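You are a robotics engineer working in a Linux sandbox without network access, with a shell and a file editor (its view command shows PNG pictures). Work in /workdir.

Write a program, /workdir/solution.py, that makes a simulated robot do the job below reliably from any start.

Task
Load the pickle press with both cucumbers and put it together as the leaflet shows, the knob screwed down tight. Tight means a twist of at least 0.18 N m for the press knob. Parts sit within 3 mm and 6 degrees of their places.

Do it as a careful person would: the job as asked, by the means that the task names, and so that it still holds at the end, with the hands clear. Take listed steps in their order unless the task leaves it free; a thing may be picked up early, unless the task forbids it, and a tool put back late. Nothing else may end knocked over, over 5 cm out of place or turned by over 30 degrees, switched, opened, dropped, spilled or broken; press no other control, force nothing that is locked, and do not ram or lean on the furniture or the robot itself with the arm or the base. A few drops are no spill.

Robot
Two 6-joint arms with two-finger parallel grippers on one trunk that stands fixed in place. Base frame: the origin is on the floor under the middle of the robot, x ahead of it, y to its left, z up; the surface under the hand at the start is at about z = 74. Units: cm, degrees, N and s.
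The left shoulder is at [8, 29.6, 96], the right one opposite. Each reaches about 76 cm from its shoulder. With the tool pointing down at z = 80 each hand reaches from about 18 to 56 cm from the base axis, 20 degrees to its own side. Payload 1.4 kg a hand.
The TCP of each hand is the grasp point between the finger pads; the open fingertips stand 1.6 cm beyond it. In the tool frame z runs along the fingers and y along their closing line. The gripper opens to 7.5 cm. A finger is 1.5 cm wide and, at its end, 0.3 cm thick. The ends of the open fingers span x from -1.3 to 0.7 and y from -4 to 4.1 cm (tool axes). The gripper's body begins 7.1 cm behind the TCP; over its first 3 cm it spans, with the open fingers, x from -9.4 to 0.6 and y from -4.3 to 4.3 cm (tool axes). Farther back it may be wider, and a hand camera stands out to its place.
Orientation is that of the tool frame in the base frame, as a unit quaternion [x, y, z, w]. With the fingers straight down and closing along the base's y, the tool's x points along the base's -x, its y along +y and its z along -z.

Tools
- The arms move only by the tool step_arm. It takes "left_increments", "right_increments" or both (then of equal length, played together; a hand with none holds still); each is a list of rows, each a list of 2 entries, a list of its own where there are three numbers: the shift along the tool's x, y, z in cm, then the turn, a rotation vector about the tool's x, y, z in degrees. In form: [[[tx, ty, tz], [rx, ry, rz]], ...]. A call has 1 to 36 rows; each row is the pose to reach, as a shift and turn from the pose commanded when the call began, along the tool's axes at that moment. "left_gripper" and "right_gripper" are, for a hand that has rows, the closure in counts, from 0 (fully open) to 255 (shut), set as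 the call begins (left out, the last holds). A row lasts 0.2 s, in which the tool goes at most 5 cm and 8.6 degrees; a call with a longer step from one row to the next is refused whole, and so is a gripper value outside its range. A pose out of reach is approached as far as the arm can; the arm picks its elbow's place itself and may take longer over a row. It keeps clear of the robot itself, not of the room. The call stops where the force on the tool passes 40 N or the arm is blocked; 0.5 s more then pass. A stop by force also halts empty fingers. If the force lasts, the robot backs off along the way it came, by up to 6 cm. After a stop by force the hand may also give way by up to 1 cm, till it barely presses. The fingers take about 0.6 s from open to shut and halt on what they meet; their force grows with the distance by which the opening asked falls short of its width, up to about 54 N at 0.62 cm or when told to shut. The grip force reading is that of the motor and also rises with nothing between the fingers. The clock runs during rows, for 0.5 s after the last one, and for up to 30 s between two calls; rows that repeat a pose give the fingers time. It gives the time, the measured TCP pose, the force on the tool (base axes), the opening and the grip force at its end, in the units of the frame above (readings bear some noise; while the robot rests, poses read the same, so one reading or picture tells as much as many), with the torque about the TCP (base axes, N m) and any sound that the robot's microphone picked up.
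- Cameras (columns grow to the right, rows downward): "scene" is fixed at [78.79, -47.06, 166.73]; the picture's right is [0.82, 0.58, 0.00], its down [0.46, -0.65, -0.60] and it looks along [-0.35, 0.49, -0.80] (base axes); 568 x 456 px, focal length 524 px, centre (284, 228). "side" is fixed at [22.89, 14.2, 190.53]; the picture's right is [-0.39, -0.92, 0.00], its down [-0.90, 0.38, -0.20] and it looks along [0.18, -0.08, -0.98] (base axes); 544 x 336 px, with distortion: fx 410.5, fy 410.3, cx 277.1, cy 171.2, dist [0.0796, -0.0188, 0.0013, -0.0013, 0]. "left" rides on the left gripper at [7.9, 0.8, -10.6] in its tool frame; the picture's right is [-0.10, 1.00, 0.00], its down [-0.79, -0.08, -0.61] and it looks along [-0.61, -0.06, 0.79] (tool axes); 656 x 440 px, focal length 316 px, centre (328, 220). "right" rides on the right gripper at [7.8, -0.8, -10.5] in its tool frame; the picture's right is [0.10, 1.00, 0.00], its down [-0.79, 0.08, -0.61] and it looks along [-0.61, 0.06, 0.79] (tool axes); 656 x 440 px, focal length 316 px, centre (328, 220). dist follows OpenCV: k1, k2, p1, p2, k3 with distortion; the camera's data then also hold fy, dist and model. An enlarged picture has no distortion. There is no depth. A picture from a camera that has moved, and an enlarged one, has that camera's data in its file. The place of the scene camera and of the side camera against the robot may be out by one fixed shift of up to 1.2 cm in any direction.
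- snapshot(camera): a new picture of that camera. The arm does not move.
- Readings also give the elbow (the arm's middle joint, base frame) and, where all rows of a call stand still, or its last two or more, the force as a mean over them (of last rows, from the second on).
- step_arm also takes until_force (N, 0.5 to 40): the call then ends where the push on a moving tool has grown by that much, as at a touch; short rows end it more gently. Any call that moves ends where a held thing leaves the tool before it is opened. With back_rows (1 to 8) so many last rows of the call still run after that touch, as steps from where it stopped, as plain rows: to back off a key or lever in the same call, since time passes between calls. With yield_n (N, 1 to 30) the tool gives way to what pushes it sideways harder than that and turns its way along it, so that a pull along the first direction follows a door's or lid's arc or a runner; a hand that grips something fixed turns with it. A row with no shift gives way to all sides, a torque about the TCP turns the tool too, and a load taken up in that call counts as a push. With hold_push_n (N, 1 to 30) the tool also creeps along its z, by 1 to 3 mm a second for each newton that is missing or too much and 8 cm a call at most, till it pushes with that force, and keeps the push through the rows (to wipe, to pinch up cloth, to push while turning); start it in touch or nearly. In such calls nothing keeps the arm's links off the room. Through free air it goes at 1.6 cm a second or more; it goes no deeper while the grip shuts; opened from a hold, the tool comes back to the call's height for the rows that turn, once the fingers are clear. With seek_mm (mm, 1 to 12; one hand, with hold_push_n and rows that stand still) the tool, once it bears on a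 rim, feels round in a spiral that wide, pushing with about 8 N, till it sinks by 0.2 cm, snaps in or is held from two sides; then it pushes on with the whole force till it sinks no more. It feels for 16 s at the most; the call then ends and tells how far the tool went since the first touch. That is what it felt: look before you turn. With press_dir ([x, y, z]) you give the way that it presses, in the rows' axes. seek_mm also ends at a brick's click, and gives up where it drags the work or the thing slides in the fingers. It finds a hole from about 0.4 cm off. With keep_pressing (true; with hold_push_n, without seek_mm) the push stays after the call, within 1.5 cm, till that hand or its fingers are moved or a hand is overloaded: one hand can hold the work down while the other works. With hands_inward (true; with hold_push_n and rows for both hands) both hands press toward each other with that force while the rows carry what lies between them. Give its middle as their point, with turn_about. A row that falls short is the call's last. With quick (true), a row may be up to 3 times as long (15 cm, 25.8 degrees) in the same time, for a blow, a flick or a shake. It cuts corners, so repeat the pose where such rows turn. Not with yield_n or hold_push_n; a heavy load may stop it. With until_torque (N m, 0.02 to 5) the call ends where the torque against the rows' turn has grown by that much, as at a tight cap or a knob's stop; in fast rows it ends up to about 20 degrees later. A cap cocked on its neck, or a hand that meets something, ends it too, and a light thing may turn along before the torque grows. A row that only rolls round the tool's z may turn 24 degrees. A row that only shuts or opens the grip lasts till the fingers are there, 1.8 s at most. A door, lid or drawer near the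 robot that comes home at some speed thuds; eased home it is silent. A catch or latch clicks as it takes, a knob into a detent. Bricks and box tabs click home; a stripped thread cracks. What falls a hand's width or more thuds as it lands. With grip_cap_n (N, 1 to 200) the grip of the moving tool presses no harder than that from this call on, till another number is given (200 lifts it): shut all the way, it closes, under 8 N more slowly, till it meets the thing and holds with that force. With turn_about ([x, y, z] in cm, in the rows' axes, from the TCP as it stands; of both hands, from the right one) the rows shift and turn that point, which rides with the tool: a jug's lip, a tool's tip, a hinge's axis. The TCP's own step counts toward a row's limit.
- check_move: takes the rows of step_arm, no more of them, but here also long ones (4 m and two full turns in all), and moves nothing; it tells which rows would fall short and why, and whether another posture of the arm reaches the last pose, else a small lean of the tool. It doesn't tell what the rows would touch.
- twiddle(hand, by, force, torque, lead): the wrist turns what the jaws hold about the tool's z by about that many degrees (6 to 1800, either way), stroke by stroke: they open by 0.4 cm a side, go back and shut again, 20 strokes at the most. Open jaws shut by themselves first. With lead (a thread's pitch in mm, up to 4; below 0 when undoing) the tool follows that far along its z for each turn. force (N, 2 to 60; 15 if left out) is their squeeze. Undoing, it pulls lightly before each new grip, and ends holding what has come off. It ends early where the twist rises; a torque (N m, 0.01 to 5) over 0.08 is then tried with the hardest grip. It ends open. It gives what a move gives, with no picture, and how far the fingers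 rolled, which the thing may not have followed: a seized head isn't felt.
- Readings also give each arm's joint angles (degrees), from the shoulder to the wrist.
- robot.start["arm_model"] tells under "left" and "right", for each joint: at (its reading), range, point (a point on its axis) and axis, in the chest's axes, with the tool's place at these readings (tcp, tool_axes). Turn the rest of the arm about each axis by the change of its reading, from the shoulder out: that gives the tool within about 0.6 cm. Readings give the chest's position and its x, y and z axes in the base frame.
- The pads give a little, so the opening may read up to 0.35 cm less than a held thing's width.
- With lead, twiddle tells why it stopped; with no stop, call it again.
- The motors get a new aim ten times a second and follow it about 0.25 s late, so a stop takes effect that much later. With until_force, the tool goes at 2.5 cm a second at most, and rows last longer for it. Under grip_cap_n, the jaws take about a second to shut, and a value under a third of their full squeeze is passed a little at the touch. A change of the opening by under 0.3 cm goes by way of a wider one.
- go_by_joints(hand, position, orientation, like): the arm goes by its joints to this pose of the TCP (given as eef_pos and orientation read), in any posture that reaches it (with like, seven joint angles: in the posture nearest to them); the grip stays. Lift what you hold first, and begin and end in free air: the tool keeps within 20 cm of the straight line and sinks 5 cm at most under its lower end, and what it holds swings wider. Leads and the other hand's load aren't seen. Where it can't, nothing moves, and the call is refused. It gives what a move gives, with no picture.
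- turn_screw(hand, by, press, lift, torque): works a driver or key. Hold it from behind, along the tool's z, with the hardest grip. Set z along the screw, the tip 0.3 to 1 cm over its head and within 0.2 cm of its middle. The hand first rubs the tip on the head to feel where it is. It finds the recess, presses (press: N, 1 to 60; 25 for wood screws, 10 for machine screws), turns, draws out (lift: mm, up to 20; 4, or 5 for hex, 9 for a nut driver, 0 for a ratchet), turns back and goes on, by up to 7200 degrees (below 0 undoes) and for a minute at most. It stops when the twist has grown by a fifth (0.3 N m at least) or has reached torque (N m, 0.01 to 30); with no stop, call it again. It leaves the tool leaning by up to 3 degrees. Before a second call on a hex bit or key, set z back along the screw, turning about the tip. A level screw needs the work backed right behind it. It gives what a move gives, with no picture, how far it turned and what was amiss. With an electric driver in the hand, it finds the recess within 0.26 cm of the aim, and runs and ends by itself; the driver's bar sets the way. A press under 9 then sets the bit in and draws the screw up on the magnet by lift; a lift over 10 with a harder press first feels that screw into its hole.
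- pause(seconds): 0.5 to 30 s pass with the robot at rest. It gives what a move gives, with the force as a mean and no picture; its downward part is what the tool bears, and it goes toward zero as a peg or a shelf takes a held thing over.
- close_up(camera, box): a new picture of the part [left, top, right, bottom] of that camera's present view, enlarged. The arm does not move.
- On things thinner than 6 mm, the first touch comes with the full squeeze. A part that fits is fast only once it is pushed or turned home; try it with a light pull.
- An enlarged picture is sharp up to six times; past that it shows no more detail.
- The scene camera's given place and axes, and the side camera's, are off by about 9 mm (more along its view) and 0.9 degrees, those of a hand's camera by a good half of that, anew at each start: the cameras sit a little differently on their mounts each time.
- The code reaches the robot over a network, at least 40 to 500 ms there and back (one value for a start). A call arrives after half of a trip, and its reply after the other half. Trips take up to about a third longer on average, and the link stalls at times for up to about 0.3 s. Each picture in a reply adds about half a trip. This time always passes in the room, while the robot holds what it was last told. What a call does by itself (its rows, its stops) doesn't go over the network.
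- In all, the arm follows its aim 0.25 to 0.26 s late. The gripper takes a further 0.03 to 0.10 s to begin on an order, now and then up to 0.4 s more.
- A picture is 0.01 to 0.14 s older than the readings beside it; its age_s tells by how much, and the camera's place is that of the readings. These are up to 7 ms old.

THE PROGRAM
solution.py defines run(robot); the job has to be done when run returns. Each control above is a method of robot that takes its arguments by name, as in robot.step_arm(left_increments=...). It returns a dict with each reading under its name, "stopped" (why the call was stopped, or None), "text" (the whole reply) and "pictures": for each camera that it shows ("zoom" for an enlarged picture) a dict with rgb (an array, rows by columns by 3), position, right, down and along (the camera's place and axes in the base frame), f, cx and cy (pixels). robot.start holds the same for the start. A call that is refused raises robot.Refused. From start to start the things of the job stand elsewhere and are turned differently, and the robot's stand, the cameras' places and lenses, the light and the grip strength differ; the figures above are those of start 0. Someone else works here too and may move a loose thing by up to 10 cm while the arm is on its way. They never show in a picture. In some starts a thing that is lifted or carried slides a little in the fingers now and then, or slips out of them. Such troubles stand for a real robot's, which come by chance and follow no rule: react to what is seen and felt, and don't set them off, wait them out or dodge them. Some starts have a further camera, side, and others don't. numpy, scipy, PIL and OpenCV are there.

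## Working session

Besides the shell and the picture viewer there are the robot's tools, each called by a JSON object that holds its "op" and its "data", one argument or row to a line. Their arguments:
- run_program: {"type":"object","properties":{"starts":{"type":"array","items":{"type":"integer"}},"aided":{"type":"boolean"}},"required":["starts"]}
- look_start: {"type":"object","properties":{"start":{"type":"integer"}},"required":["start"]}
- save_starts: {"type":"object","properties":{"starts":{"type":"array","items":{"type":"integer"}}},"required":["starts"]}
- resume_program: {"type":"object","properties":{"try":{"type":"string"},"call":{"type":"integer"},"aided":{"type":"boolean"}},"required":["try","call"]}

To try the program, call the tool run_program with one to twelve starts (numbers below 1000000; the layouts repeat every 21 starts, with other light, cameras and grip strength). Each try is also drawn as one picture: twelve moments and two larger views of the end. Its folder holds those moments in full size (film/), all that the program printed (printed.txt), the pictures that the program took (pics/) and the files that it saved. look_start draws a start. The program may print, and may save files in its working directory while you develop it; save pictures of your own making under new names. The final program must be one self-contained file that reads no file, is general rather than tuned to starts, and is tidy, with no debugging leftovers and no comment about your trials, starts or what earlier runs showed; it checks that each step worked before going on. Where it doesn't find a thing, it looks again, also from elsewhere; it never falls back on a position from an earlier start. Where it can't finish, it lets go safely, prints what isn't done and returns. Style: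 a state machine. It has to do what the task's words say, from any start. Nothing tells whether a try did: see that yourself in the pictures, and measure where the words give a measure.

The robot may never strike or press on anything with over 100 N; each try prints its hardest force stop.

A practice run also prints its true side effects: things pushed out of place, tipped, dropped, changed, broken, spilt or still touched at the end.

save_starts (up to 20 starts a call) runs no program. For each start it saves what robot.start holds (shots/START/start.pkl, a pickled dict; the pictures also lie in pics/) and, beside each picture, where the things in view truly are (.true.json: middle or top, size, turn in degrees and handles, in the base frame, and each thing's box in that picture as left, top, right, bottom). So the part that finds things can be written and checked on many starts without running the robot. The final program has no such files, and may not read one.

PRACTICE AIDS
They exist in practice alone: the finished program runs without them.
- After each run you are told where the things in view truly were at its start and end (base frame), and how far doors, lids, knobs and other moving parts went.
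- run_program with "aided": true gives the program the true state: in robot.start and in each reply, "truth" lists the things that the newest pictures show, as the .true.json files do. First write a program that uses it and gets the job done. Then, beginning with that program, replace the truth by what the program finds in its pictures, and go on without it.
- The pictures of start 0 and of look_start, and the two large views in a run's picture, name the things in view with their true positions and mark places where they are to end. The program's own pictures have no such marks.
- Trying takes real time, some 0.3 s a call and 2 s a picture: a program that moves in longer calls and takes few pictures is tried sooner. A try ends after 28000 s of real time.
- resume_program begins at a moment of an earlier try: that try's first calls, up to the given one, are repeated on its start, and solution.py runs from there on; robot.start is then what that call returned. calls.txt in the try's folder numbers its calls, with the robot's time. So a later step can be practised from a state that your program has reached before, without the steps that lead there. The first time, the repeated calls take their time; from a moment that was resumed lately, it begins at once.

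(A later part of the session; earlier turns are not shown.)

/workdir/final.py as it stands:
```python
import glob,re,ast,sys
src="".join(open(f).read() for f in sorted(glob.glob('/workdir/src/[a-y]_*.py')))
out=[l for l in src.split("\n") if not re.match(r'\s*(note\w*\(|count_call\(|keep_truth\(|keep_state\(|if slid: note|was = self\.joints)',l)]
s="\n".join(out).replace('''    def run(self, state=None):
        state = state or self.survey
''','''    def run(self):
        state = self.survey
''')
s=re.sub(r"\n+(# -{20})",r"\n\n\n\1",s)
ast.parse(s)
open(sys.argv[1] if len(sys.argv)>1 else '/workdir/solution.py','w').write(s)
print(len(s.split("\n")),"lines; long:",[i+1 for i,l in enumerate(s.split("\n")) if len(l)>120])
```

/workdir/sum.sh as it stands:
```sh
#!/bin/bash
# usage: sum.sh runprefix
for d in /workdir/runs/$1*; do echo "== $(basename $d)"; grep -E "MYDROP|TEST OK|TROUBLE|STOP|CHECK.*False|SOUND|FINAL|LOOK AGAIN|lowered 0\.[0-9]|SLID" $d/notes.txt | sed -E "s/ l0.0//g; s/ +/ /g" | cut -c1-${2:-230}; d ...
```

```bash
cd /workdir && diff -r src tmp/src_bak040 && echo same_src; ./py final.py && cmp solution.py tmp/final_040.py && echo same_final; wc solution.py; ./sum.sh 042 170 | head -150
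```

```text
same_src
2291 lines; long: []
same_final
  2290  13600 112784 solution.py
== 042_start5012
247 530s lowered 0.3 [-0.03 -0.01 6.73] y-0.3 l0.1 ['[ 0.11 -0.09 6.7 ] y180.0 t0'] [([32.1, 0.2, 79.0], -97.0, 0, 74.0)]
272 579s SLID [ 0.05 -0. -0.43 -0.3 -5.25 -0.17]
448 978s FINAL ['[0. 0. 8.5] y101.0 t0'] ['[0.1 0.02 5.4 ] y180.0 t0'] ['[0. 0. 5.7] y-124.0 t0'] ['[0. 0. 2.9] y-0.0 t0'] ['[0.04 3.26 1.7 ] y-2.0 t11', '[ 0.16 -3.22 1.
== 042_start5013
115 265s CHECK first cucumber False [-0.27 0.22 -0. 0. 0. 1.21] ['[-40.81 20.12 1.7 ] y104.0 t11', '[ 0.29 -3.4 1.7 ] y1.0 t11']
149 344s STOP stopped in row 7 (left hand): the held thing left the tool; the commanded pose is now the measured one []
152 347s TROUBLE it slipped out of the left hand
157 355s LOOK AGAIN second cucumber [([56.6, 41.5, 75.7], 4.0, 10, 74.2), ([27.2, 4.7, 75.7], -100.0, 11, 74.1)]
192 425s CHECK second cucumber False [-0.25 0.1 -0.03 0. 0. 0.42] ['[0.27 3.09 1.7 ] y-0.0 t11', '[ 0.16 -3.22 1.7 ] y-0.0 t11']
313 672s SLID [ 0.06 -0. 0.01 -2.03 0.46 -3.03]
499 1079s FINAL ['[0. 0. 8.5] y-60.0 t0'] ['[0.07 0.12 5.4 ] y180.0 t0'] ['[0. 0. 5.7] y-150.0 t0'] ['[0. 0. 2.9] y-0.0 t0'] ['[0.2 3.28 1.7 ] y-0.0 t11', '[ 0.18 -3.17 1
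== 042_start5014
146 300s CHECK second cucumber False [ 0.11 0.18 -0. 0. 0. -0.03] ['[ 0.04 -3.01 1.7 ] y-0.0 t11', '[-0.11 3.32 1.7 ] y-0.0 t11']
214 429s TROUBLE the sleeve is not where it was
219 437s LOOK AGAIN sleeve [([33.1, -35.8, 75.4], -41.0, 0, 74.0)]
500 986s FINAL ['[0. 0. 8.5] y31.0 t0'] ['[0. 0. 5.4] y-180.0 t0'] ['[0. 0. 5.7] y106.0 t0'] ['[0. 0. 2.9] y-0.0 t0'] ['[ 0.08 -3.21 1.7 ] y-0.0 t11', '[-0.18 3.22 1.7 ] 
== 042_start5015
155 313s CHECK second cucumber False [ 0.07 -0.17 -0.03 0. 0. 0.18] ['[-0.08 3.4 1.7 ] y180.0 t11', '[-0.1 -3. 1.7] y180.0 t11']
287 566s lowered 0.3 [-0.01 0.02 6.67] y0.2 l0.2 ['[0.11 0.2 6.7 ] y180.0 t0'] [([32.3, 0.0, 79.0], -178.0, 0, 74.0)]
480 967s FINAL ['[0. 0. 8.5] y5.0 t0'] ['[0. 0. 5.4] y-180.0 t0'] ['[ 0.1 -0. 5.7] y-108.0 t0'] ['[0. 0.1 2.9] y179.0 t0'] ['[-0.04 3.2 1.7 ] y179.0 t11', '[ 0.05 -3.1 1.
== 042_start5016
90 205s STOP stopped in row 1 (left hand): the held thing left the tool; the commanded pose is now the measured one []
93 208s TROUBLE it slipped out of the left hand
98 216s LOOK AGAIN first cucumber [([51.6, 45.0, 75.7], 0.0, 11, 74.1), ([49.9, 39.4, 75.7], 0.0, 11, 74.1)]
292 567s SLID [-0.27 -0.02 0.35 -0.1 -1.43 -0.23]
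326 629s lowered 0.3 [0.2 0.12 9.54] y136.6 l0.8 ['[-0.01 -0.1 9.6 ] y136.0 t1'] [([31.7, 0.8, 79.1], 4.0, 0, 74.0)]
490 979s FINAL ['[0. 0. 8.5] y0.0 t0'] ['[-0.1 0. 5.4] y0.0 t0'] ['[-0.1 0. 5.7] y-90.0 t0'] ['[0. 0. 2.9] y0.0 t0'] ['[ 0. -3.2 1.7] y0.0 t11', '[0. 3.1 1.7] y0.0 t11']
== 042_start5017
155 342s CHECK second cucumber False [ 0.01 -0.3 -0. 0. 0. -1.2 ] ['[ 0.02 -3.51 1.7 ] y-2.0 t11', '[-0.13 3.21 1.7 ] y0.0 t11']
479 1047s FINAL ['[0. 0. 8.5] y151.0 t0'] ['[-0.02 0.1 5.4 ] y180.0 t0'] ['[-0.02 0.1 5.7 ] y75.0 t0'] ['[-0.1 -0.02 2.9 ] y1.0 t0'] ['[-0.04 -3.26 1.7 ] y-0.0 t11', '[-0
== 042_start5018
148 325s CHECK second cucumber False [ 0.02 -0.18 -0.01 0. 0. -2.15] ['[ 0.01 -3.32 1.7 ] y-2.0 t11', '[-0.1 3.31 1.7 ] y1.0 t8']
273 566s SLID [ 0.01 0.01 -0.02 0.25 -1.63 0.4 ]
467 992s FINAL ['[-0.01 0.1 8.5 ] y-99.0 t0'] ['[-0.01 0.1 5.4 ] y180.0 t0'] ['[0.09 0.11 5.7 ] y180.0 t0'] ['[0.1 0.01 2.9 ] y1.0 t0'] ['[ 0.04 -3.13 1.7 ] y-1.0 t11', '
== 042_start5019
72 176s STOP stopped in row 10 (left hand): the held thing left the tool; the commanded pose is now the measured one []
75 179s TROUBLE it slipped out of the left hand
78 183s LOOK AGAIN first cucumber [([53.3, 56.7, 75.7], -7.0, 11, 74.1), ([53.5, 51.0, 75.7], -8.0, 8, 74.2)]
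126 285s STOP stopped in row 10 (left hand): the held thing left the tool; the commanded pose is now the measured one []
129 288s TROUBLE it slipped out of the left hand
132 292s LOOK AGAIN second cucumber [([60.5, 55.0, 76.3], -21.0, 55, 73.7), ([38.4, 20.6, 75.7], 2.0, 11, 74.1)]
276 591s lowered 0.2 [-0.05 0.06 6.08] y33.9 l0.3 ['[0. 0. 5.7] y-171.0 t4'] [([38.6, 17.5, 79.0], -178.0, 0, 74.0)]
279 599s lowered 0.35 [0.05 0.04 6.12] y33.8 l0.5 ['[0. 0. 5.7] y-171.0 t4'] [([38.6, 17.5, 79.0], -178.0, 0, 74.0)]
282 608s lowered 0.55 [0.06 0.1 6.12] y33.8 l0.4 ['[0. 0. 5.7] y-171.0 t3'] [([38.6, 17.5, 79.0], -178.0, 0, 74.0)]
282 608s TROUBLE the sleeve does not go down the post
287 614s SLID [ 0.15 -0.01 0.31 0.11 -0.38 -0.18]
299 636s lowered 0.2 [-0.02 -0.02 5.87] y33.5 l0.1 ['[-0.1 0. 5.9] y-171.0 t3'] [([38.6, 17.6, 79.0], -178.0, 0, 74.0)]
537 1164s FINAL ['[0. 0. 8.5] y53.0 t0'] ['[0. 0. 5.4] y-179.0 t0'] ['[0.1 0.01 5.7 ] y-172.0 t0'] ['[0.1 0.01 2.9 ] y-180.0 t0'] ['[-0.02 3.21 1.7 ] y-180.0 t56', '[ 0.1
== 042_start5020
435 893s FINAL ['[0. 0. 8.5] y-143.0 t0'] ['[-0.1 0. 5.4] y-0.0 t0'] ['[-0.1 0. 5.7] y162.0 t0'] ['[0. 0. 2.9] y-180.0 t0'] ['[-0.14 3.2 1.7 ] y-180.0 t11', '[-0.05 -3.1 
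== 042_start5021
90 184s CHECK first cucumber False [ 0.36 0.13 -0. 0. 0. 0.13] ['[ 9.87 33.59 1.7 ] y-17.0 t11', '[0.34 3.38 1.7 ] y0.0 t11']
485 953s FINAL ['[0. 0. 8.5] y-124.0 t0'] ['[0.01 0.1 5.4 ] y0.0 t0'] ['[0.01 0.1 5.7 ] y130.0 t0'] ['[0.01 0.1 2.9 ] y-1.0 t0'] ['[-0.02 -3.21 1.7 ] y-1.0 t11', '[-0.07 
== 042_start5022
430 906s FINAL ['[0. 0. 8.5] y27.0 t0'] ['[-0.02 0.1 5.4 ] y180.0 t0'] ['[0. 0. 5.7] y46.0 t0'] ['[0. 0. 2.9] y1.0 t0'] ['[0.05 3.16 1.7 ] y-0.0 t11', '[-0.04 -3.26 1.7 ]
== 042_start5023
145 358s CHECK second cucumber False [ 0.31 -0.07 -0.01 0. 0. -0.22] ['[ 0.3 -3.26 1.7 ] y0.0 t11', '[0.01 3.32 1.7 ] y1.0 t11']
308 724s SLID [-0.06 0.05 0.44 -0.72 -0.31 2.56]
478 1150s FINAL ['[0. 0. 8.5] y-62.0 t0'] ['[0. 0. 5.4] y-180.0 t0'] ['[-0.1 0.01 5.7 ] y138.0 t0'] ['[0. 0. 2.9] y-0.0 t0'] ['[ 0.02 -3.21 1.7 ] y-1.0 t11', '[0.09 3.3 1
```

```bash
cd /workdir && sed -n 1,520p solution.py
```

```text
"""Load a pickle press with two cucumbers and assemble it: plate, sleeve, lid, knob.

Lengths are in cm, angles in degrees, forces in N.  Poses are 4x4 matrices; a part's own
frame has its origin at the middle of its foot, with z up (a cucumber's lies at its middle).
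"""
from contextlib import suppress
from functools import lru_cache
from itertools import islice, product
from operator import itemgetter

import cv2
import numpy as np
from scipy.spatial import ConvexHull
from scipy.spatial.transform import Rotation

TABLE_Z = 74.0
TRAY_FLOOR = 0.4
TOPPLED = 35.0    # the lean beyond which a part no longer comes to stand
UP = np.array([0.0, 0.0, 1.0])
FIRST = itemgetter(0)


# ---------------------------------------------------------------- geometry

def rot(vector):
    """Rotation matrix of a rotation vector in degrees."""
    return cv2.Rodrigues(np.radians(np.asarray(vector, float)))[0]


def rotvec(matrix):
    return np.degrees(Rotation.from_matrix(matrix).as_rotvec())


def rot_z(angle):
    return rot([0, 0, angle])


def pose(position=(0, 0, 0), rotation=None):
    result = np.eye(4)
    result[:3, 3] = position
    if rotation is not None:
        result[:3, :3] = rotation
    return result


def inv(frame):
    return pose(-frame[:3, :3].T @ frame[:3, 3], frame[:3, :3].T)


def apply(frame, points):
    return np.asarray(points, float) @ frame[:3, :3].T + frame[:3, 3]


def nudged(frame, step):
    """The frame shifted by step[:3] and turned about its origin by step[3:], in base axes."""
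    return pose(frame[:3, 3] + step[:3], rot(step[3:]) @ frame[:3, :3])


def shifted(frame, shift):
    return pose(frame[:3, 3] + shift, frame[:3, :3])


def difference(frame, origin):
    """The step that nudges origin onto frame."""
    return np.r_[frame[:3, 3] - origin[:3, 3], rotvec(frame[:3, :3] @ origin[:3, :3].T)]


def norm(vector):
    return float(np.linalg.norm(vector))


def unit(vectors):
    vectors = np.asarray(vectors, float)
    return vectors / (np.linalg.norm(vectors, axis=-1, keepdims=True) + 1e-9)


def wrap(angle, period=360.0):
    return (angle + period / 2) % period - period / 2


def bearing(vector):
    return float(np.degrees(np.arctan2(vector[1], vector[0])))


def yaw_of(frame):
    return bearing(frame[:3, 0])


def lean_of(frame):
    """Angle between the frame's z and the vertical."""
    return float(np.degrees(np.arccos(np.clip(frame[2, 2], -1, 1))))


def levelled(frame):
    """The frame set exactly upright, unless it has toppled."""
    return frame if lean_of(frame) > TOPPLED else pose(frame[:3, 3], rot_z(yaw_of(frame)))


# ---------------------------------------------------------------- pictures

LIGHT, DARK, GREY, RED, YELLOW, GREEN, PALE, RIDGE, EITHER = range(9)
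WOOD = np.array([1.0, 0.75, 0.5], np.float32)


class View:
    """A picture with its camera's pose, split into one channel for each kind of surface."""

    def __init__(self, picture, frame, gain=None):
        self.frame = frame
        self.f = picture["f"]
        self.centre = np.array([picture["cx"], picture["cy"]]) - 0.5
        self.rgb = np.ascontiguousarray(picture["rgb"])
        if picture.get("dist") is not None:
            matrix = np.array([[self.f, 0, self.centre[0]], [0, self.f, self.centre[1]], [0, 0, 1]])
            self.rgb = cv2.undistort(self.rgb, matrix, np.array(picture["dist"], float))
        self.size = np.array(self.rgb.shape[1::-1])
        self.hidden = np.zeros(self.rgb.shape[:2], np.uint8)
        self.gain = self.balance_on_table() if gain is None else gain
        r, g, b = self.planes = cv2.split(cv2.GaussianBlur(self.rgb * self.gain, (0, 0), 0.8))
        light = 0.2 * r + 0.4 * g + 0.6 * b
        grey = 3.0 * np.clip((g - r) / (r + 0.1), -0.45, 0.1)
        self.channels = [light, -light, grey, 0.8 * (r - 1.5 * g), 0.9 * g + 0.1 * r - 1.5 * b,
                         2.0 * (g - 0.55 * r - 0.6 * b), 1.5 * b - 0.5 * r, light, light]

    def balance_on_table(self):
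        """Colour gains that bring the table top to a fixed shade."""
        x, y = np.meshgrid(np.arange(24, 66, 0.7), np.arange(-45, 65, 0.7))
        pixels = self.project(np.c_[x.ravel(), y.ravel(), np.full(x.size, TABLE_Z)])
        u, v = pixels[self.shows(pixels)].astype(int).T
        colours = self.rgb[v, u].astype(np.float32) + 1
        r, g, b = colours.T
        wood = colours[(r > 70) & (g > 0.58 * r) & (g < 0.9 * r) & (b > 0.4 * g) & (b < 0.8 * g)]
        return WOOD / np.median(wood, axis=0) if len(wood) > 50 else np.full(3, 1 / 150, np.float32)

    @property
    def eye(self):
        return self.frame[:3, 3]

    def project(self, points):
        local = (np.asarray(points, float) - self.eye) @ self.frame[:3, :3]
        return local[..., :2] / np.maximum(local[..., 2:], 0.05) * self.f + self.centre

    def scale(self, point):
        """Pixels to the cm at this point."""
        return self.f / max((point - self.eye) @ self.frame[:3, 2], 1.0)

    def shows(self, pixels, margin=2):
        inside = np.all((pixels >= margin) & (pixels <= self.size - 1 - margin), axis=-1)
        at = np.clip(pixels, 0, self.size - 1).astype(int)
        return inside & (self.hidden[at[..., 1], at[..., 0]] == 0)

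    def hide(self, corners, margin=0.0):
        """Mark the part of the picture that a convex body covers."""
        corners = corners[(corners - self.eye) @ self.frame[:3, 2] > 1.0]
        if len(corners) >= 3:
            hull = cv2.convexHull(self.project(corners).round().astype(np.int32))
            width = int(np.clip(2 * margin * self.scale(corners.mean(axis=0)), 1, 200))
            cv2.fillConvexPoly(self.hidden, hull, 1)
            cv2.polylines(self.hidden, [hull], True, 1, width)


def sample(image, pixels):
    """Interpolated values of an image at an array of pixels of any shape."""
    flat = pixels.reshape(len(pixels), -1, 2).astype(np.float32)
    values = cv2.remap(image, flat, None, cv2.INTER_LINEAR, borderMode=cv2.BORDER_REPLICATE)
    return values.reshape(pixels.shape[:-1])


# ---------------------------------------------------------------- outlines of the parts
# An outline is an array of edge samples for a given eye, one to a row: point, tangent, the
# way in which the channel falls, channel, and whether the eye can see the sample.

TUB_HALF_SIZE, TUB_HEIGHT, TUB_WALL = np.array([9.49, 6.735]), 5.9, 0.24
POST_RADIUS, POST_TOP, THREAD_TOP = 0.585, 10.0, 9.6
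RIB_PLACES, RIB_TOP = (-5.0, -1.4, 1.4, 5.0), 0.9
PLATE_HALF_SIZE = np.array([8.7, 5.95])
LID_HALF_SIZE = np.array([9.7, 6.95])
FINGER_CORNERS = np.array([(0.561, -0.023, 1.456), (0.7, 0.224, 1.367), (0.678, 0.725, -1.32), (0.72, 2.294, -5.16),
                           (0.416, 2.494, -6.328), (-0.803, -0.046, 1.088), (-5.405, 0.183, -4.424)])


def edge(points, tangents, outward, channel, seen=True):
    rows = np.empty((len(points), 11))
    rows[:, 0:3], rows[:, 3:6], rows[:, 6:9] = points, tangents, outward
    rows[:, 9], rows[:, 10] = channel, seen
    return rows


def line(start, end, outward, channel, count, seen=True):
    start, end = np.array(start, float), np.array(end, float)
    along = (np.arange(count)[:, None] + 0.5) / count
    return edge(start + along * (end - start), unit(end - start), outward, channel, seen)


@lru_cache(maxsize=None)
def circle(radius, count, lobe=0.0):
    """Points and outward normals of a level circle, or of a six-lobed one."""
    angle = (np.arange(count) + 0.5) * 2 * np.pi / count
    radial = np.c_[np.cos(angle), np.sin(angle), np.zeros(count)]
    radii = (radius + lobe * np.cos(6 * angle))[:, None]
    slope = (6 * lobe * np.sin(6 * angle))[:, None]
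    return radial * radii, unit(radial * radii + np.cross(UP, radial) * slope)


@lru_cache(maxsize=None)
def rectangle(half_length, half_width, corner=0.3):
    """Points and outward normals of a level rectangle's sides, without the corners."""
    points, normals = [], []
    for sign in (-1, 1):
        for x in np.linspace(corner - half_length, half_length - corner, 22):
            points.append([x, sign * half_width, 0])
            normals.append([0, sign, 0])
        for y in np.linspace(corner - half_width, half_width - corner, 16):
            points.append([sign * half_length, y, 0])
            normals.append([sign, 0, 0])
    return np.array(points), np.array(normals, float)


def facing(shape, eye):
    points, normals = shape
    return np.sum((eye - points) * normals, axis=1) > 0


def ring(shape, z, channel, seen=True, sign=1):
    points, normals = shape
    return edge(points + z * UP, np.cross(UP, normals), sign * normals, channel, seen)


def flanks(shape, bottom, top, channel, eye, count, seen=True):
    """The two upright edges of a prism's silhouette."""
    points, normals = shape
    aside = unit((points - eye)[:, :2]) @ [-eye[1], eye[0]]
    return np.vstack([line(points[k] + bottom * UP, points[k] + top * UP, normals[k], channel, count,
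                           seen and norm(eye[:2]) > 1.15 * norm(points[k])) for k in (aside.argmin(), aside.argmax())])


def covered(points, eye, z, half_size):
    """Which of the points a level cover at the height z keeps from the eye."""
    crossing = points + (eye - points) * ((z - points[:, 2]) / (eye[2] - points[:, 2] + 1e-9))[:, None]
    return (points[:, 2] < z) & (eye[2] > z) & np.all(np.abs(crossing[:, :2]) < half_size, axis=1)


def clear_of(rows, eye, radius, bottom, top):
    """Leave out the samples that lie before or behind an upright cylinder."""
    rays = rows[:, :3] - eye
    flat = np.sum(rays[:, :2] ** 2, axis=1) + 1e-9
    nearest = -(rays[:, :2] @ eye[:2]) / flat
    inside = np.sqrt(np.maximum(nearest ** 2 - (eye[:2] @ eye[:2] - radius ** 2) / flat, 0))
    middle, extent = eye[2] + rays[:, 2] * nearest, np.abs(rays[:, 2]) * inside
    rows[:, 10] *= (inside == 0) | (middle - extent > top) | (middle + extent < bottom)
    return rows


def colourless(outline):
    """The same outline for edges of any kind, as in deep shadow or against the floor."""
    return lambda eye: np.where(np.arange(11) == 9, EITHER, outline(eye))


def post_outline(eye, bottom, channel=EITHER):
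    tip = circle(0.48, 16)
    return np.vstack([flanks(circle(POST_RADIUS, 40), bottom, POST_TOP - 0.3, channel, eye, 12),
                      ring(tip, POST_TOP, PALE, tip[1] @ unit(eye * [1, 1, 0]) < -0.6)])


def wall_outline(eye):
    outer, inner, foot = (rectangle(*TUB_HALF_SIZE - inset, 1.5) for inset in (0, TUB_WALL, 0.14))
    near = facing(outer, eye)
    steep = np.sum((eye - outer[0]) * outer[1], axis=1) < 0.1 * eye[2]
    return np.vstack([ring(outer, TUB_HEIGHT, GREY, ~near), ring(inner, TUB_HEIGHT, EITHER, ~steep, -1),
                      ring(foot, 0.19, GREY, ~steep)[::2]])


def tub_outline(eye):
    ribs = [line([-6, y, 0.77], [6, y, 0.77], [0, 1, 0], RIDGE, 12) for y in RIB_PLACES]
    return np.vstack([wall_outline(eye), post_outline(eye, 2.0)] + ribs)


def plate_outline(eye):
    thickness, hub_radius, hub_top, bore, hole_radius, hole_pitch = 0.4, 1.3, 2.8, 0.645, 0.16, 1.8
    middles = hole_pitch * np.array([(i, j + 0.5, 0) for i in range(-4, 5) for j in range(-3, 3)
                                     if abs(i) > 1 or j not in (-1, 0)])
    points, normals = circle(hole_radius, 4)
    holes = (middles[:, None] + points).reshape(-1, 3), np.tile(normals, (len(middles), 1))
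    holes = clear_of(ring(holes, thickness, DARK, norm(eye) < 60), eye, hub_radius + 0.2, 0.5, hub_top)
    border = ring(rectangle(*PLATE_HALF_SIZE), thickness, LIGHT)
    return np.vstack([border, ring(circle(bore, 16), hub_top, DARK), holes])


def lid_outline(eye):
    """Seen from low down, the lip under the lid's near edges stands out below them."""
    underside, top, lip_inset, bore, collar_top = 0.63, 0.81, 0.62, 1.275, 2.15
    points, normals = shape = rectangle(*LID_HALF_SIZE)
    near = facing(shape, eye)
    low = facing((points + underside * UP, normals * underside - UP * lip_inset), eye)
    return np.vstack([ring(shape, top, RED, ~near), ring(shape, underside, RED, near & ~low),
                      ring(rectangle(*LID_HALF_SIZE - lip_inset, 1.5), 0, RED, low),
                      ring(circle(bore, 32), collar_top, RED, norm(eye) > 35, -1)])


def prism_end(shape, z, bevel, way, channel, eye):
    """The silhouette at an upright prism's bevelled top (way 1) or foot (way -1)."""
    points, normals = shape
    end_shows = way * (eye[2] - z) > 0
    on_end = facing((points + z * UP, normals + way * UP), eye) != end_shows
    points = points - bevel * np.where(on_end[:, None], normals, way * UP)
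    return ring((points, normals), z, channel, facing(shape, eye) != end_shows)


def sleeve_outline(eye):
    """Close under the hand, the sleeve's top mirrors it and shows no colour."""
    shape, bore, height, bevel = circle(1.184, 40), circle(0.672, 24), 2.8, 0.08
    steepness = unit(eye)[2]
    mirrors = norm(eye) < 21 and steepness > 0.5
    top = [prism_end(shape, height, bevel, 1, YELLOW, eye),
           ring(bore, height - 0.1 if steepness > 0 else 0.1, YELLOW, abs(steepness) > 0.5, -1)]
    return np.vstack([prism_end(shape, 0, bevel, -1, YELLOW, eye),
                      flanks(shape, 0.1, 1.3 if mirrors else height - 0.1, YELLOW, eye, 10)] + ([] if mirrors else top))


def knob_outline(eye):
    stem_radius, head_foot, head_top = 1.2, 1.73, 3.2
    stem, head = circle(stem_radius, 32), circle(2.441, 72, lobe=0.125)
    stem = np.vstack([prism_end(stem, 0, 0, -1, GREY, eye), flanks(stem, 0.1, 1.8, GREY, eye, 6)])
    head = np.vstack([prism_end(head, head_foot, 0, -1, PALE, eye), prism_end(head, head_top, 0.16, 1, PALE, eye),
                      flanks(head, 1.85, 2.95, PALE, eye, 8, abs(unit(eye)[2]) < 0.7)])
    return np.vstack([clear_of(head, eye, stem_radius, 0, head_foot), clear_of(stem, eye, 2.65, head_foot, head_top),
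                      ring(circle(0.66, 24), 0.05, DARK, unit(eye)[2] < -0.4)])


def cucumber_outline(eye):
    """A cylinder along x with a drawn-out cap at each end."""
    radius, half_length, cap_length = 1.28, 6.05, 1.9
    side = unit(np.cross([1, 0, 0], eye))
    toward = np.cross(side, [1, 0, 0])
    offset = min(radius / norm(eye[1:]), 0.9)
    tip = np.array([cap_length, radius, radius])
    angle = np.radians(np.linspace(-60, 60, 7))[:, None]
    rows = []
    for sign in (-1, 1):
        out = sign * side * np.sqrt(1 - offset ** 2) + toward * offset
        end = np.array([sign * half_length, 0, 0])
        rows.append(line(radius * out - end, radius * out + end, out, GREEN, 20))
        sight = unit((eye - end) / tip)
        cap = sign * np.cos(angle) * np.cross(sight, side) + np.sin(angle) * side
        rows.append(edge(end + tip * cap, tip * np.cross(sight, cap), cap, GREEN))
    return np.vstack(rows)


def finger_outline(opening):
    """The edges of both fingers that their own camera sees, in the tool frame."""
    rows = []
    for sign in (-1, 1):
        corners, out = (FINGER_CORNERS + [0, opening / 2, 0]) * [1, sign, 1], np.array([0, sign, 0])
        sides = [(0, 1, (1, 0, 1), 4), (1, 2, out, 14), (2, 3, out, 14), (3, 4, out, 4),
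                 (0, 5, -out, 8), (5, 6, -out, 14)]
        rows += [line(corners[first], corners[last], outward, DARK, count) for first, last, outward, count in sides]
    return np.vstack(rows)


# ---------------------------------------------------------------- fitting outlines to pictures

# How well a pose is known beforehand: the spread of its three shifts and three turns.
ON_TABLE = np.array([1.0, 1.0, 0.1, 0.3, 0.3, 5.0])
RESTING = np.array([1.0, 1.0, 0.25, 0.5, 0.5, 5.0])
IN_HAND = np.array([0.3, 0.3, 0.3, 1.5, 1.5, 3.0])
ANYHOW = np.array([2.0, 2.0, 2.0, 4.0, 4.0, 6.0])
ASKEW = np.array([2.0, 2.0, 2.0, 10.0, 10.0, 10.0])


class Fit:
    """A pose found in pictures, with the share of the outline in view and the share of that which matched."""

    def __init__(self, frame, match=0.0, in_view=0.0, spread=None):
        self.frame, self.match, self.in_view = frame, match, in_view
        self.spread = np.full(6, np.inf) if spread is None else spread

    def merit(self):
        return self.match * np.sqrt(self.in_view)

    def good(self, match=0.6, in_view=0.45):
        return self.match >= match and self.in_view >= in_view


def projected_outline(view, outline, frame):
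    """Points, channels, pixels and outward pixel normals of the samples that face the camera."""
    rows = outline(apply(inv(frame), view.eye))
    rows = rows[rows[:, 10] > 0]
    pixels = view.project(apply(frame, rows[:, :3]))
    along = unit(view.project(apply(frame, rows[:, :3] + 0.02 * rows[:, 3:6])) - pixels)
    outward = view.project(apply(frame, rows[:, :3] + 0.02 * rows[:, 6:9])) - pixels
    normals = np.c_[-along[:, 1], along[:, 0]]
    normals *= np.where(np.sum(normals * outward, axis=1) < 0, -1, 1)[:, None]
    return rows[:, :3], rows[:, 9].astype(int), pixels, normals


def find_edges(view, outline, frame, reach):
    """Search across the outline, up to reach pixels each way, for the edge that each sample stands for."""
    points, channels, pixels, normals = projected_outline(view, outline, frame)
    offsets = np.arange(-np.ceil(reach) - 1, np.ceil(reach) + 2)
    along = np.c_[-normals[:, 1], normals[:, 0]]
    grid = (pixels[:, None, None] + offsets[None, :, None, None] * normals[:, None, None]
            + np.array([-2.0, 0, 2.0])[None, None, :, None] * along[:, None, None])
    response = np.zeros((len(points), len(offsets)))
    for channel in np.unique(channels):
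        pick = channels == channel
        image, at, across = view.channels[channel], grid[pick], normals[pick, None, None]
        if channel == RIDGE:
            width = max(2.0, 0.25 * view.scale(frame[:3, 3]))
            sides = [sample(image, at + sign * width * across).mean(axis=2) for sign in (-1, 1)]
            response[pick] = sample(image, at).mean(axis=2) - 0.5 * (np.maximum(*sides) + np.mean(sides, axis=0))
        else:
            response[pick] = (sample(image, at - 1.2 * across) - sample(image, at + 1.2 * across)).mean(axis=2)
    response[channels == EITHER] = np.abs(response[channels == EITHER])
    middle = response[:, 1:-1]
    peaks = (middle >= response[:, :-2]) & (middle > response[:, 2:])
    best = np.argmax(middle * peaks * np.exp(-0.7 * (offsets[1:-1] / reach) ** 2), axis=1)
    index = np.arange(len(points))
    before, peak, after = (response[index, best + k] for k in range(3))
    shift = offsets[best + 1] + np.clip(0.5 * (after - before) / np.maximum(2 * peak - before - after, 1e-6), -1, 1)
    targets = pixels + shift[:, None] * normals
    in_view = view.shows(pixels)
    found = in_view & view.shows(targets) & peaks[index, best] & (peak > 0.025)
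    return points[found], targets[found], normals[found], np.minimum(peak[found] / 0.08, 1.0), in_view


def slack_of(outline):
    """How far (cm) the edges may seem off: a cucumber's glossy rim mirrors what is behind it."""
    return 0.08 if outline(np.ones(3))[0, 9] == GREEN else 0.005


def solve_pose(matches, frame, prior, sigma, slack):
    """Robust least squares on matches (view, points, pixels, normals, weights, tolerance in pixels).

    All edges of a view may lie too far in or out together, by about slack cm.
    """
    stiffness = np.diag(1 / np.asarray(sigma, float) ** 2)
    for _ in range(4):
        hessian, gradient = stiffness.copy(), stiffness @ difference(prior, frame)
        for view, points, targets, normals, weights, tolerance in matches:
            world = apply(frame, points)
            local = (world - view.eye) @ view.frame[:3, :3]
            depth = np.maximum(local[:, 2:], 0.5)
            slope = np.c_[normals, -np.sum(normals * local[:, :2] / depth, axis=1)] * view.f / depth
            slope = slope @ view.frame[:3, :3].T
            jacobian = np.c_[slope, np.radians(np.cross(world - frame[:3, 3], slope))]
            residual = np.sum((targets - view.project(world)) * normals, axis=1)
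            bias = 0.0
            for _ in range(2):
                weight = weights / tolerance ** 2 / (1 + ((residual - bias) / tolerance) ** 2) ** 2
                total = weight.sum() + 1 / (slack * view.scale(frame[:3, 3])) ** 2
                bias = weight @ residual / total
            common = weight @ jacobian
            hessian += jacobian.T @ (jacobian * weight[:, None]) - np.outer(common, common) / total
            gradient += jacobian.T @ ((residual - bias) * weight)
        frame = nudged(frame, np.linalg.solve(hessian, gradient))
    return frame, np.sqrt(np.diag(np.linalg.inv(hessian)))


def refine(views, outline, guess, sigma, reach=0.6):
    """Pull the outline onto the edges within reach (cm) of it; sigma is how well the guess is known."""
    frame, spread = guess, None
    for share in (1.0, 0.8, 0.55, 0.35, 0.2, 0.1, 0.0):
        matches = []
        for view in views:
            scale = view.scale(frame[:3, 3])
            pixels = float(np.clip(max(share * reach, 0.055 + slack_of(outline)) * scale, 2.5, 60))
            matches.append((view, *find_edges(view, outline, frame, pixels)[:4], 0.5 * pixels))
        frame, spread = solve_pose(matches, frame, guess, np.asarray(sigma) * (1 + 2 * share), slack_of(outline))
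    return judged(views, outline, frame, spread)


def judged(views, outline, frame, spread=None):
    """How well the outline at this pose lies on edges."""
    matched = seen = total = 0
    for view in views:
        tolerance = max(1.2, (0.045 + slack_of(outline)) * view.scale(frame[:3, 3]))
        points, targets, _, weights, in_view = find_edges(view, outline, frame, 3 * tolerance)
        close = np.linalg.norm(targets - view.project(apply(frame, points)), axis=1) < tolerance
        matched, seen, total = matched + np.sqrt(weights[close]).sum(), seen + in_view.sum(), total + len(in_view)
    return Fit(frame, matched / max(seen, 1), seen / max(total, 1), spread)


def sweep(view, outline, guess, span, step, turns=(0,)):
    """Try the outline on a level grid round the guess and at each turn; gives the best score and pose."""
    gap = max(1.5, 0.8 * step * view.scale(guess[:3, 3]))
    ticks = np.arange(-np.ceil(span / step), np.ceil(span / step) + 1) * step
    shifts = np.array([[x, y, 0] for x in ticks for y in ticks])
    soft, best = {}, (-np.inf, guess)
    for turn in turns:
        frame = nudged(guess, np.array([0, 0, 0, 0, 0, turn]))
        points, channels, _, normals = (part[::2] for part in projected_outline(view, outline, frame))
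        pixels = view.project(apply(frame, points)[:, None] + shifts[None])
        gain = np.zeros(pixels.shape[:2])
        for channel in np.unique(channels):
            if channel not in soft:
                soft[channel] = cv2.GaussianBlur(view.channels[channel], (0, 0), 0.3 * gap)
            pick = channels == channel
            inner, outer = (sample(soft[channel], pixels[pick] + sign * gap * normals[pick, None]) for sign in (-1, 1))
            gain[pick] = 2 * sample(soft[channel], pixels[pick]) - inner - outer if channel == RIDGE else inner - outer
        gain[channels == EITHER] = np.abs(gain[channels == EITHER])
        shown = view.shows(pixels)
        scores = np.sum(np.tanh(gain / 0.2) * shown, axis=0) / (0.6 * shown.sum(axis=0) + 0.4 * len(points))
        if scores.max() > best[0]:
            best = (float(scores.max()), shifted(frame, shifts[scores.argmax()]))
    return best


# ---------------------------------------------------------------- the arms

JOINTS = [0, 1, 3, 4, 5, 6]
FULL_OPENING = 7.5
MAX_ROWS = 36
STIFFNESS = np.array([80.0, 80.0, 80.0, 10.0, 10.0, 10.0])    # N m to the radian
LEAST_TURN = np.array([0.08, 0.08, 0.25, 0.08, 0.08, 0.08])    # the elbow jumps when it breaks loose
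BEAM_TOP = np.array([4.5, 0.0, 86.5])    # the middle of the top of the beam that carries the arms
BEAM_HALF_SIZE = np.array([12.5, 41.0])
FINGERS_DOWN = np.diag([-1.0, 1.0, -1.0])

# What may set the true tool apart from the readings, as mean and spread: joint offsets, sag
# under the arm's weight, backlash, the seat of the arm's base and that of the tool.
```

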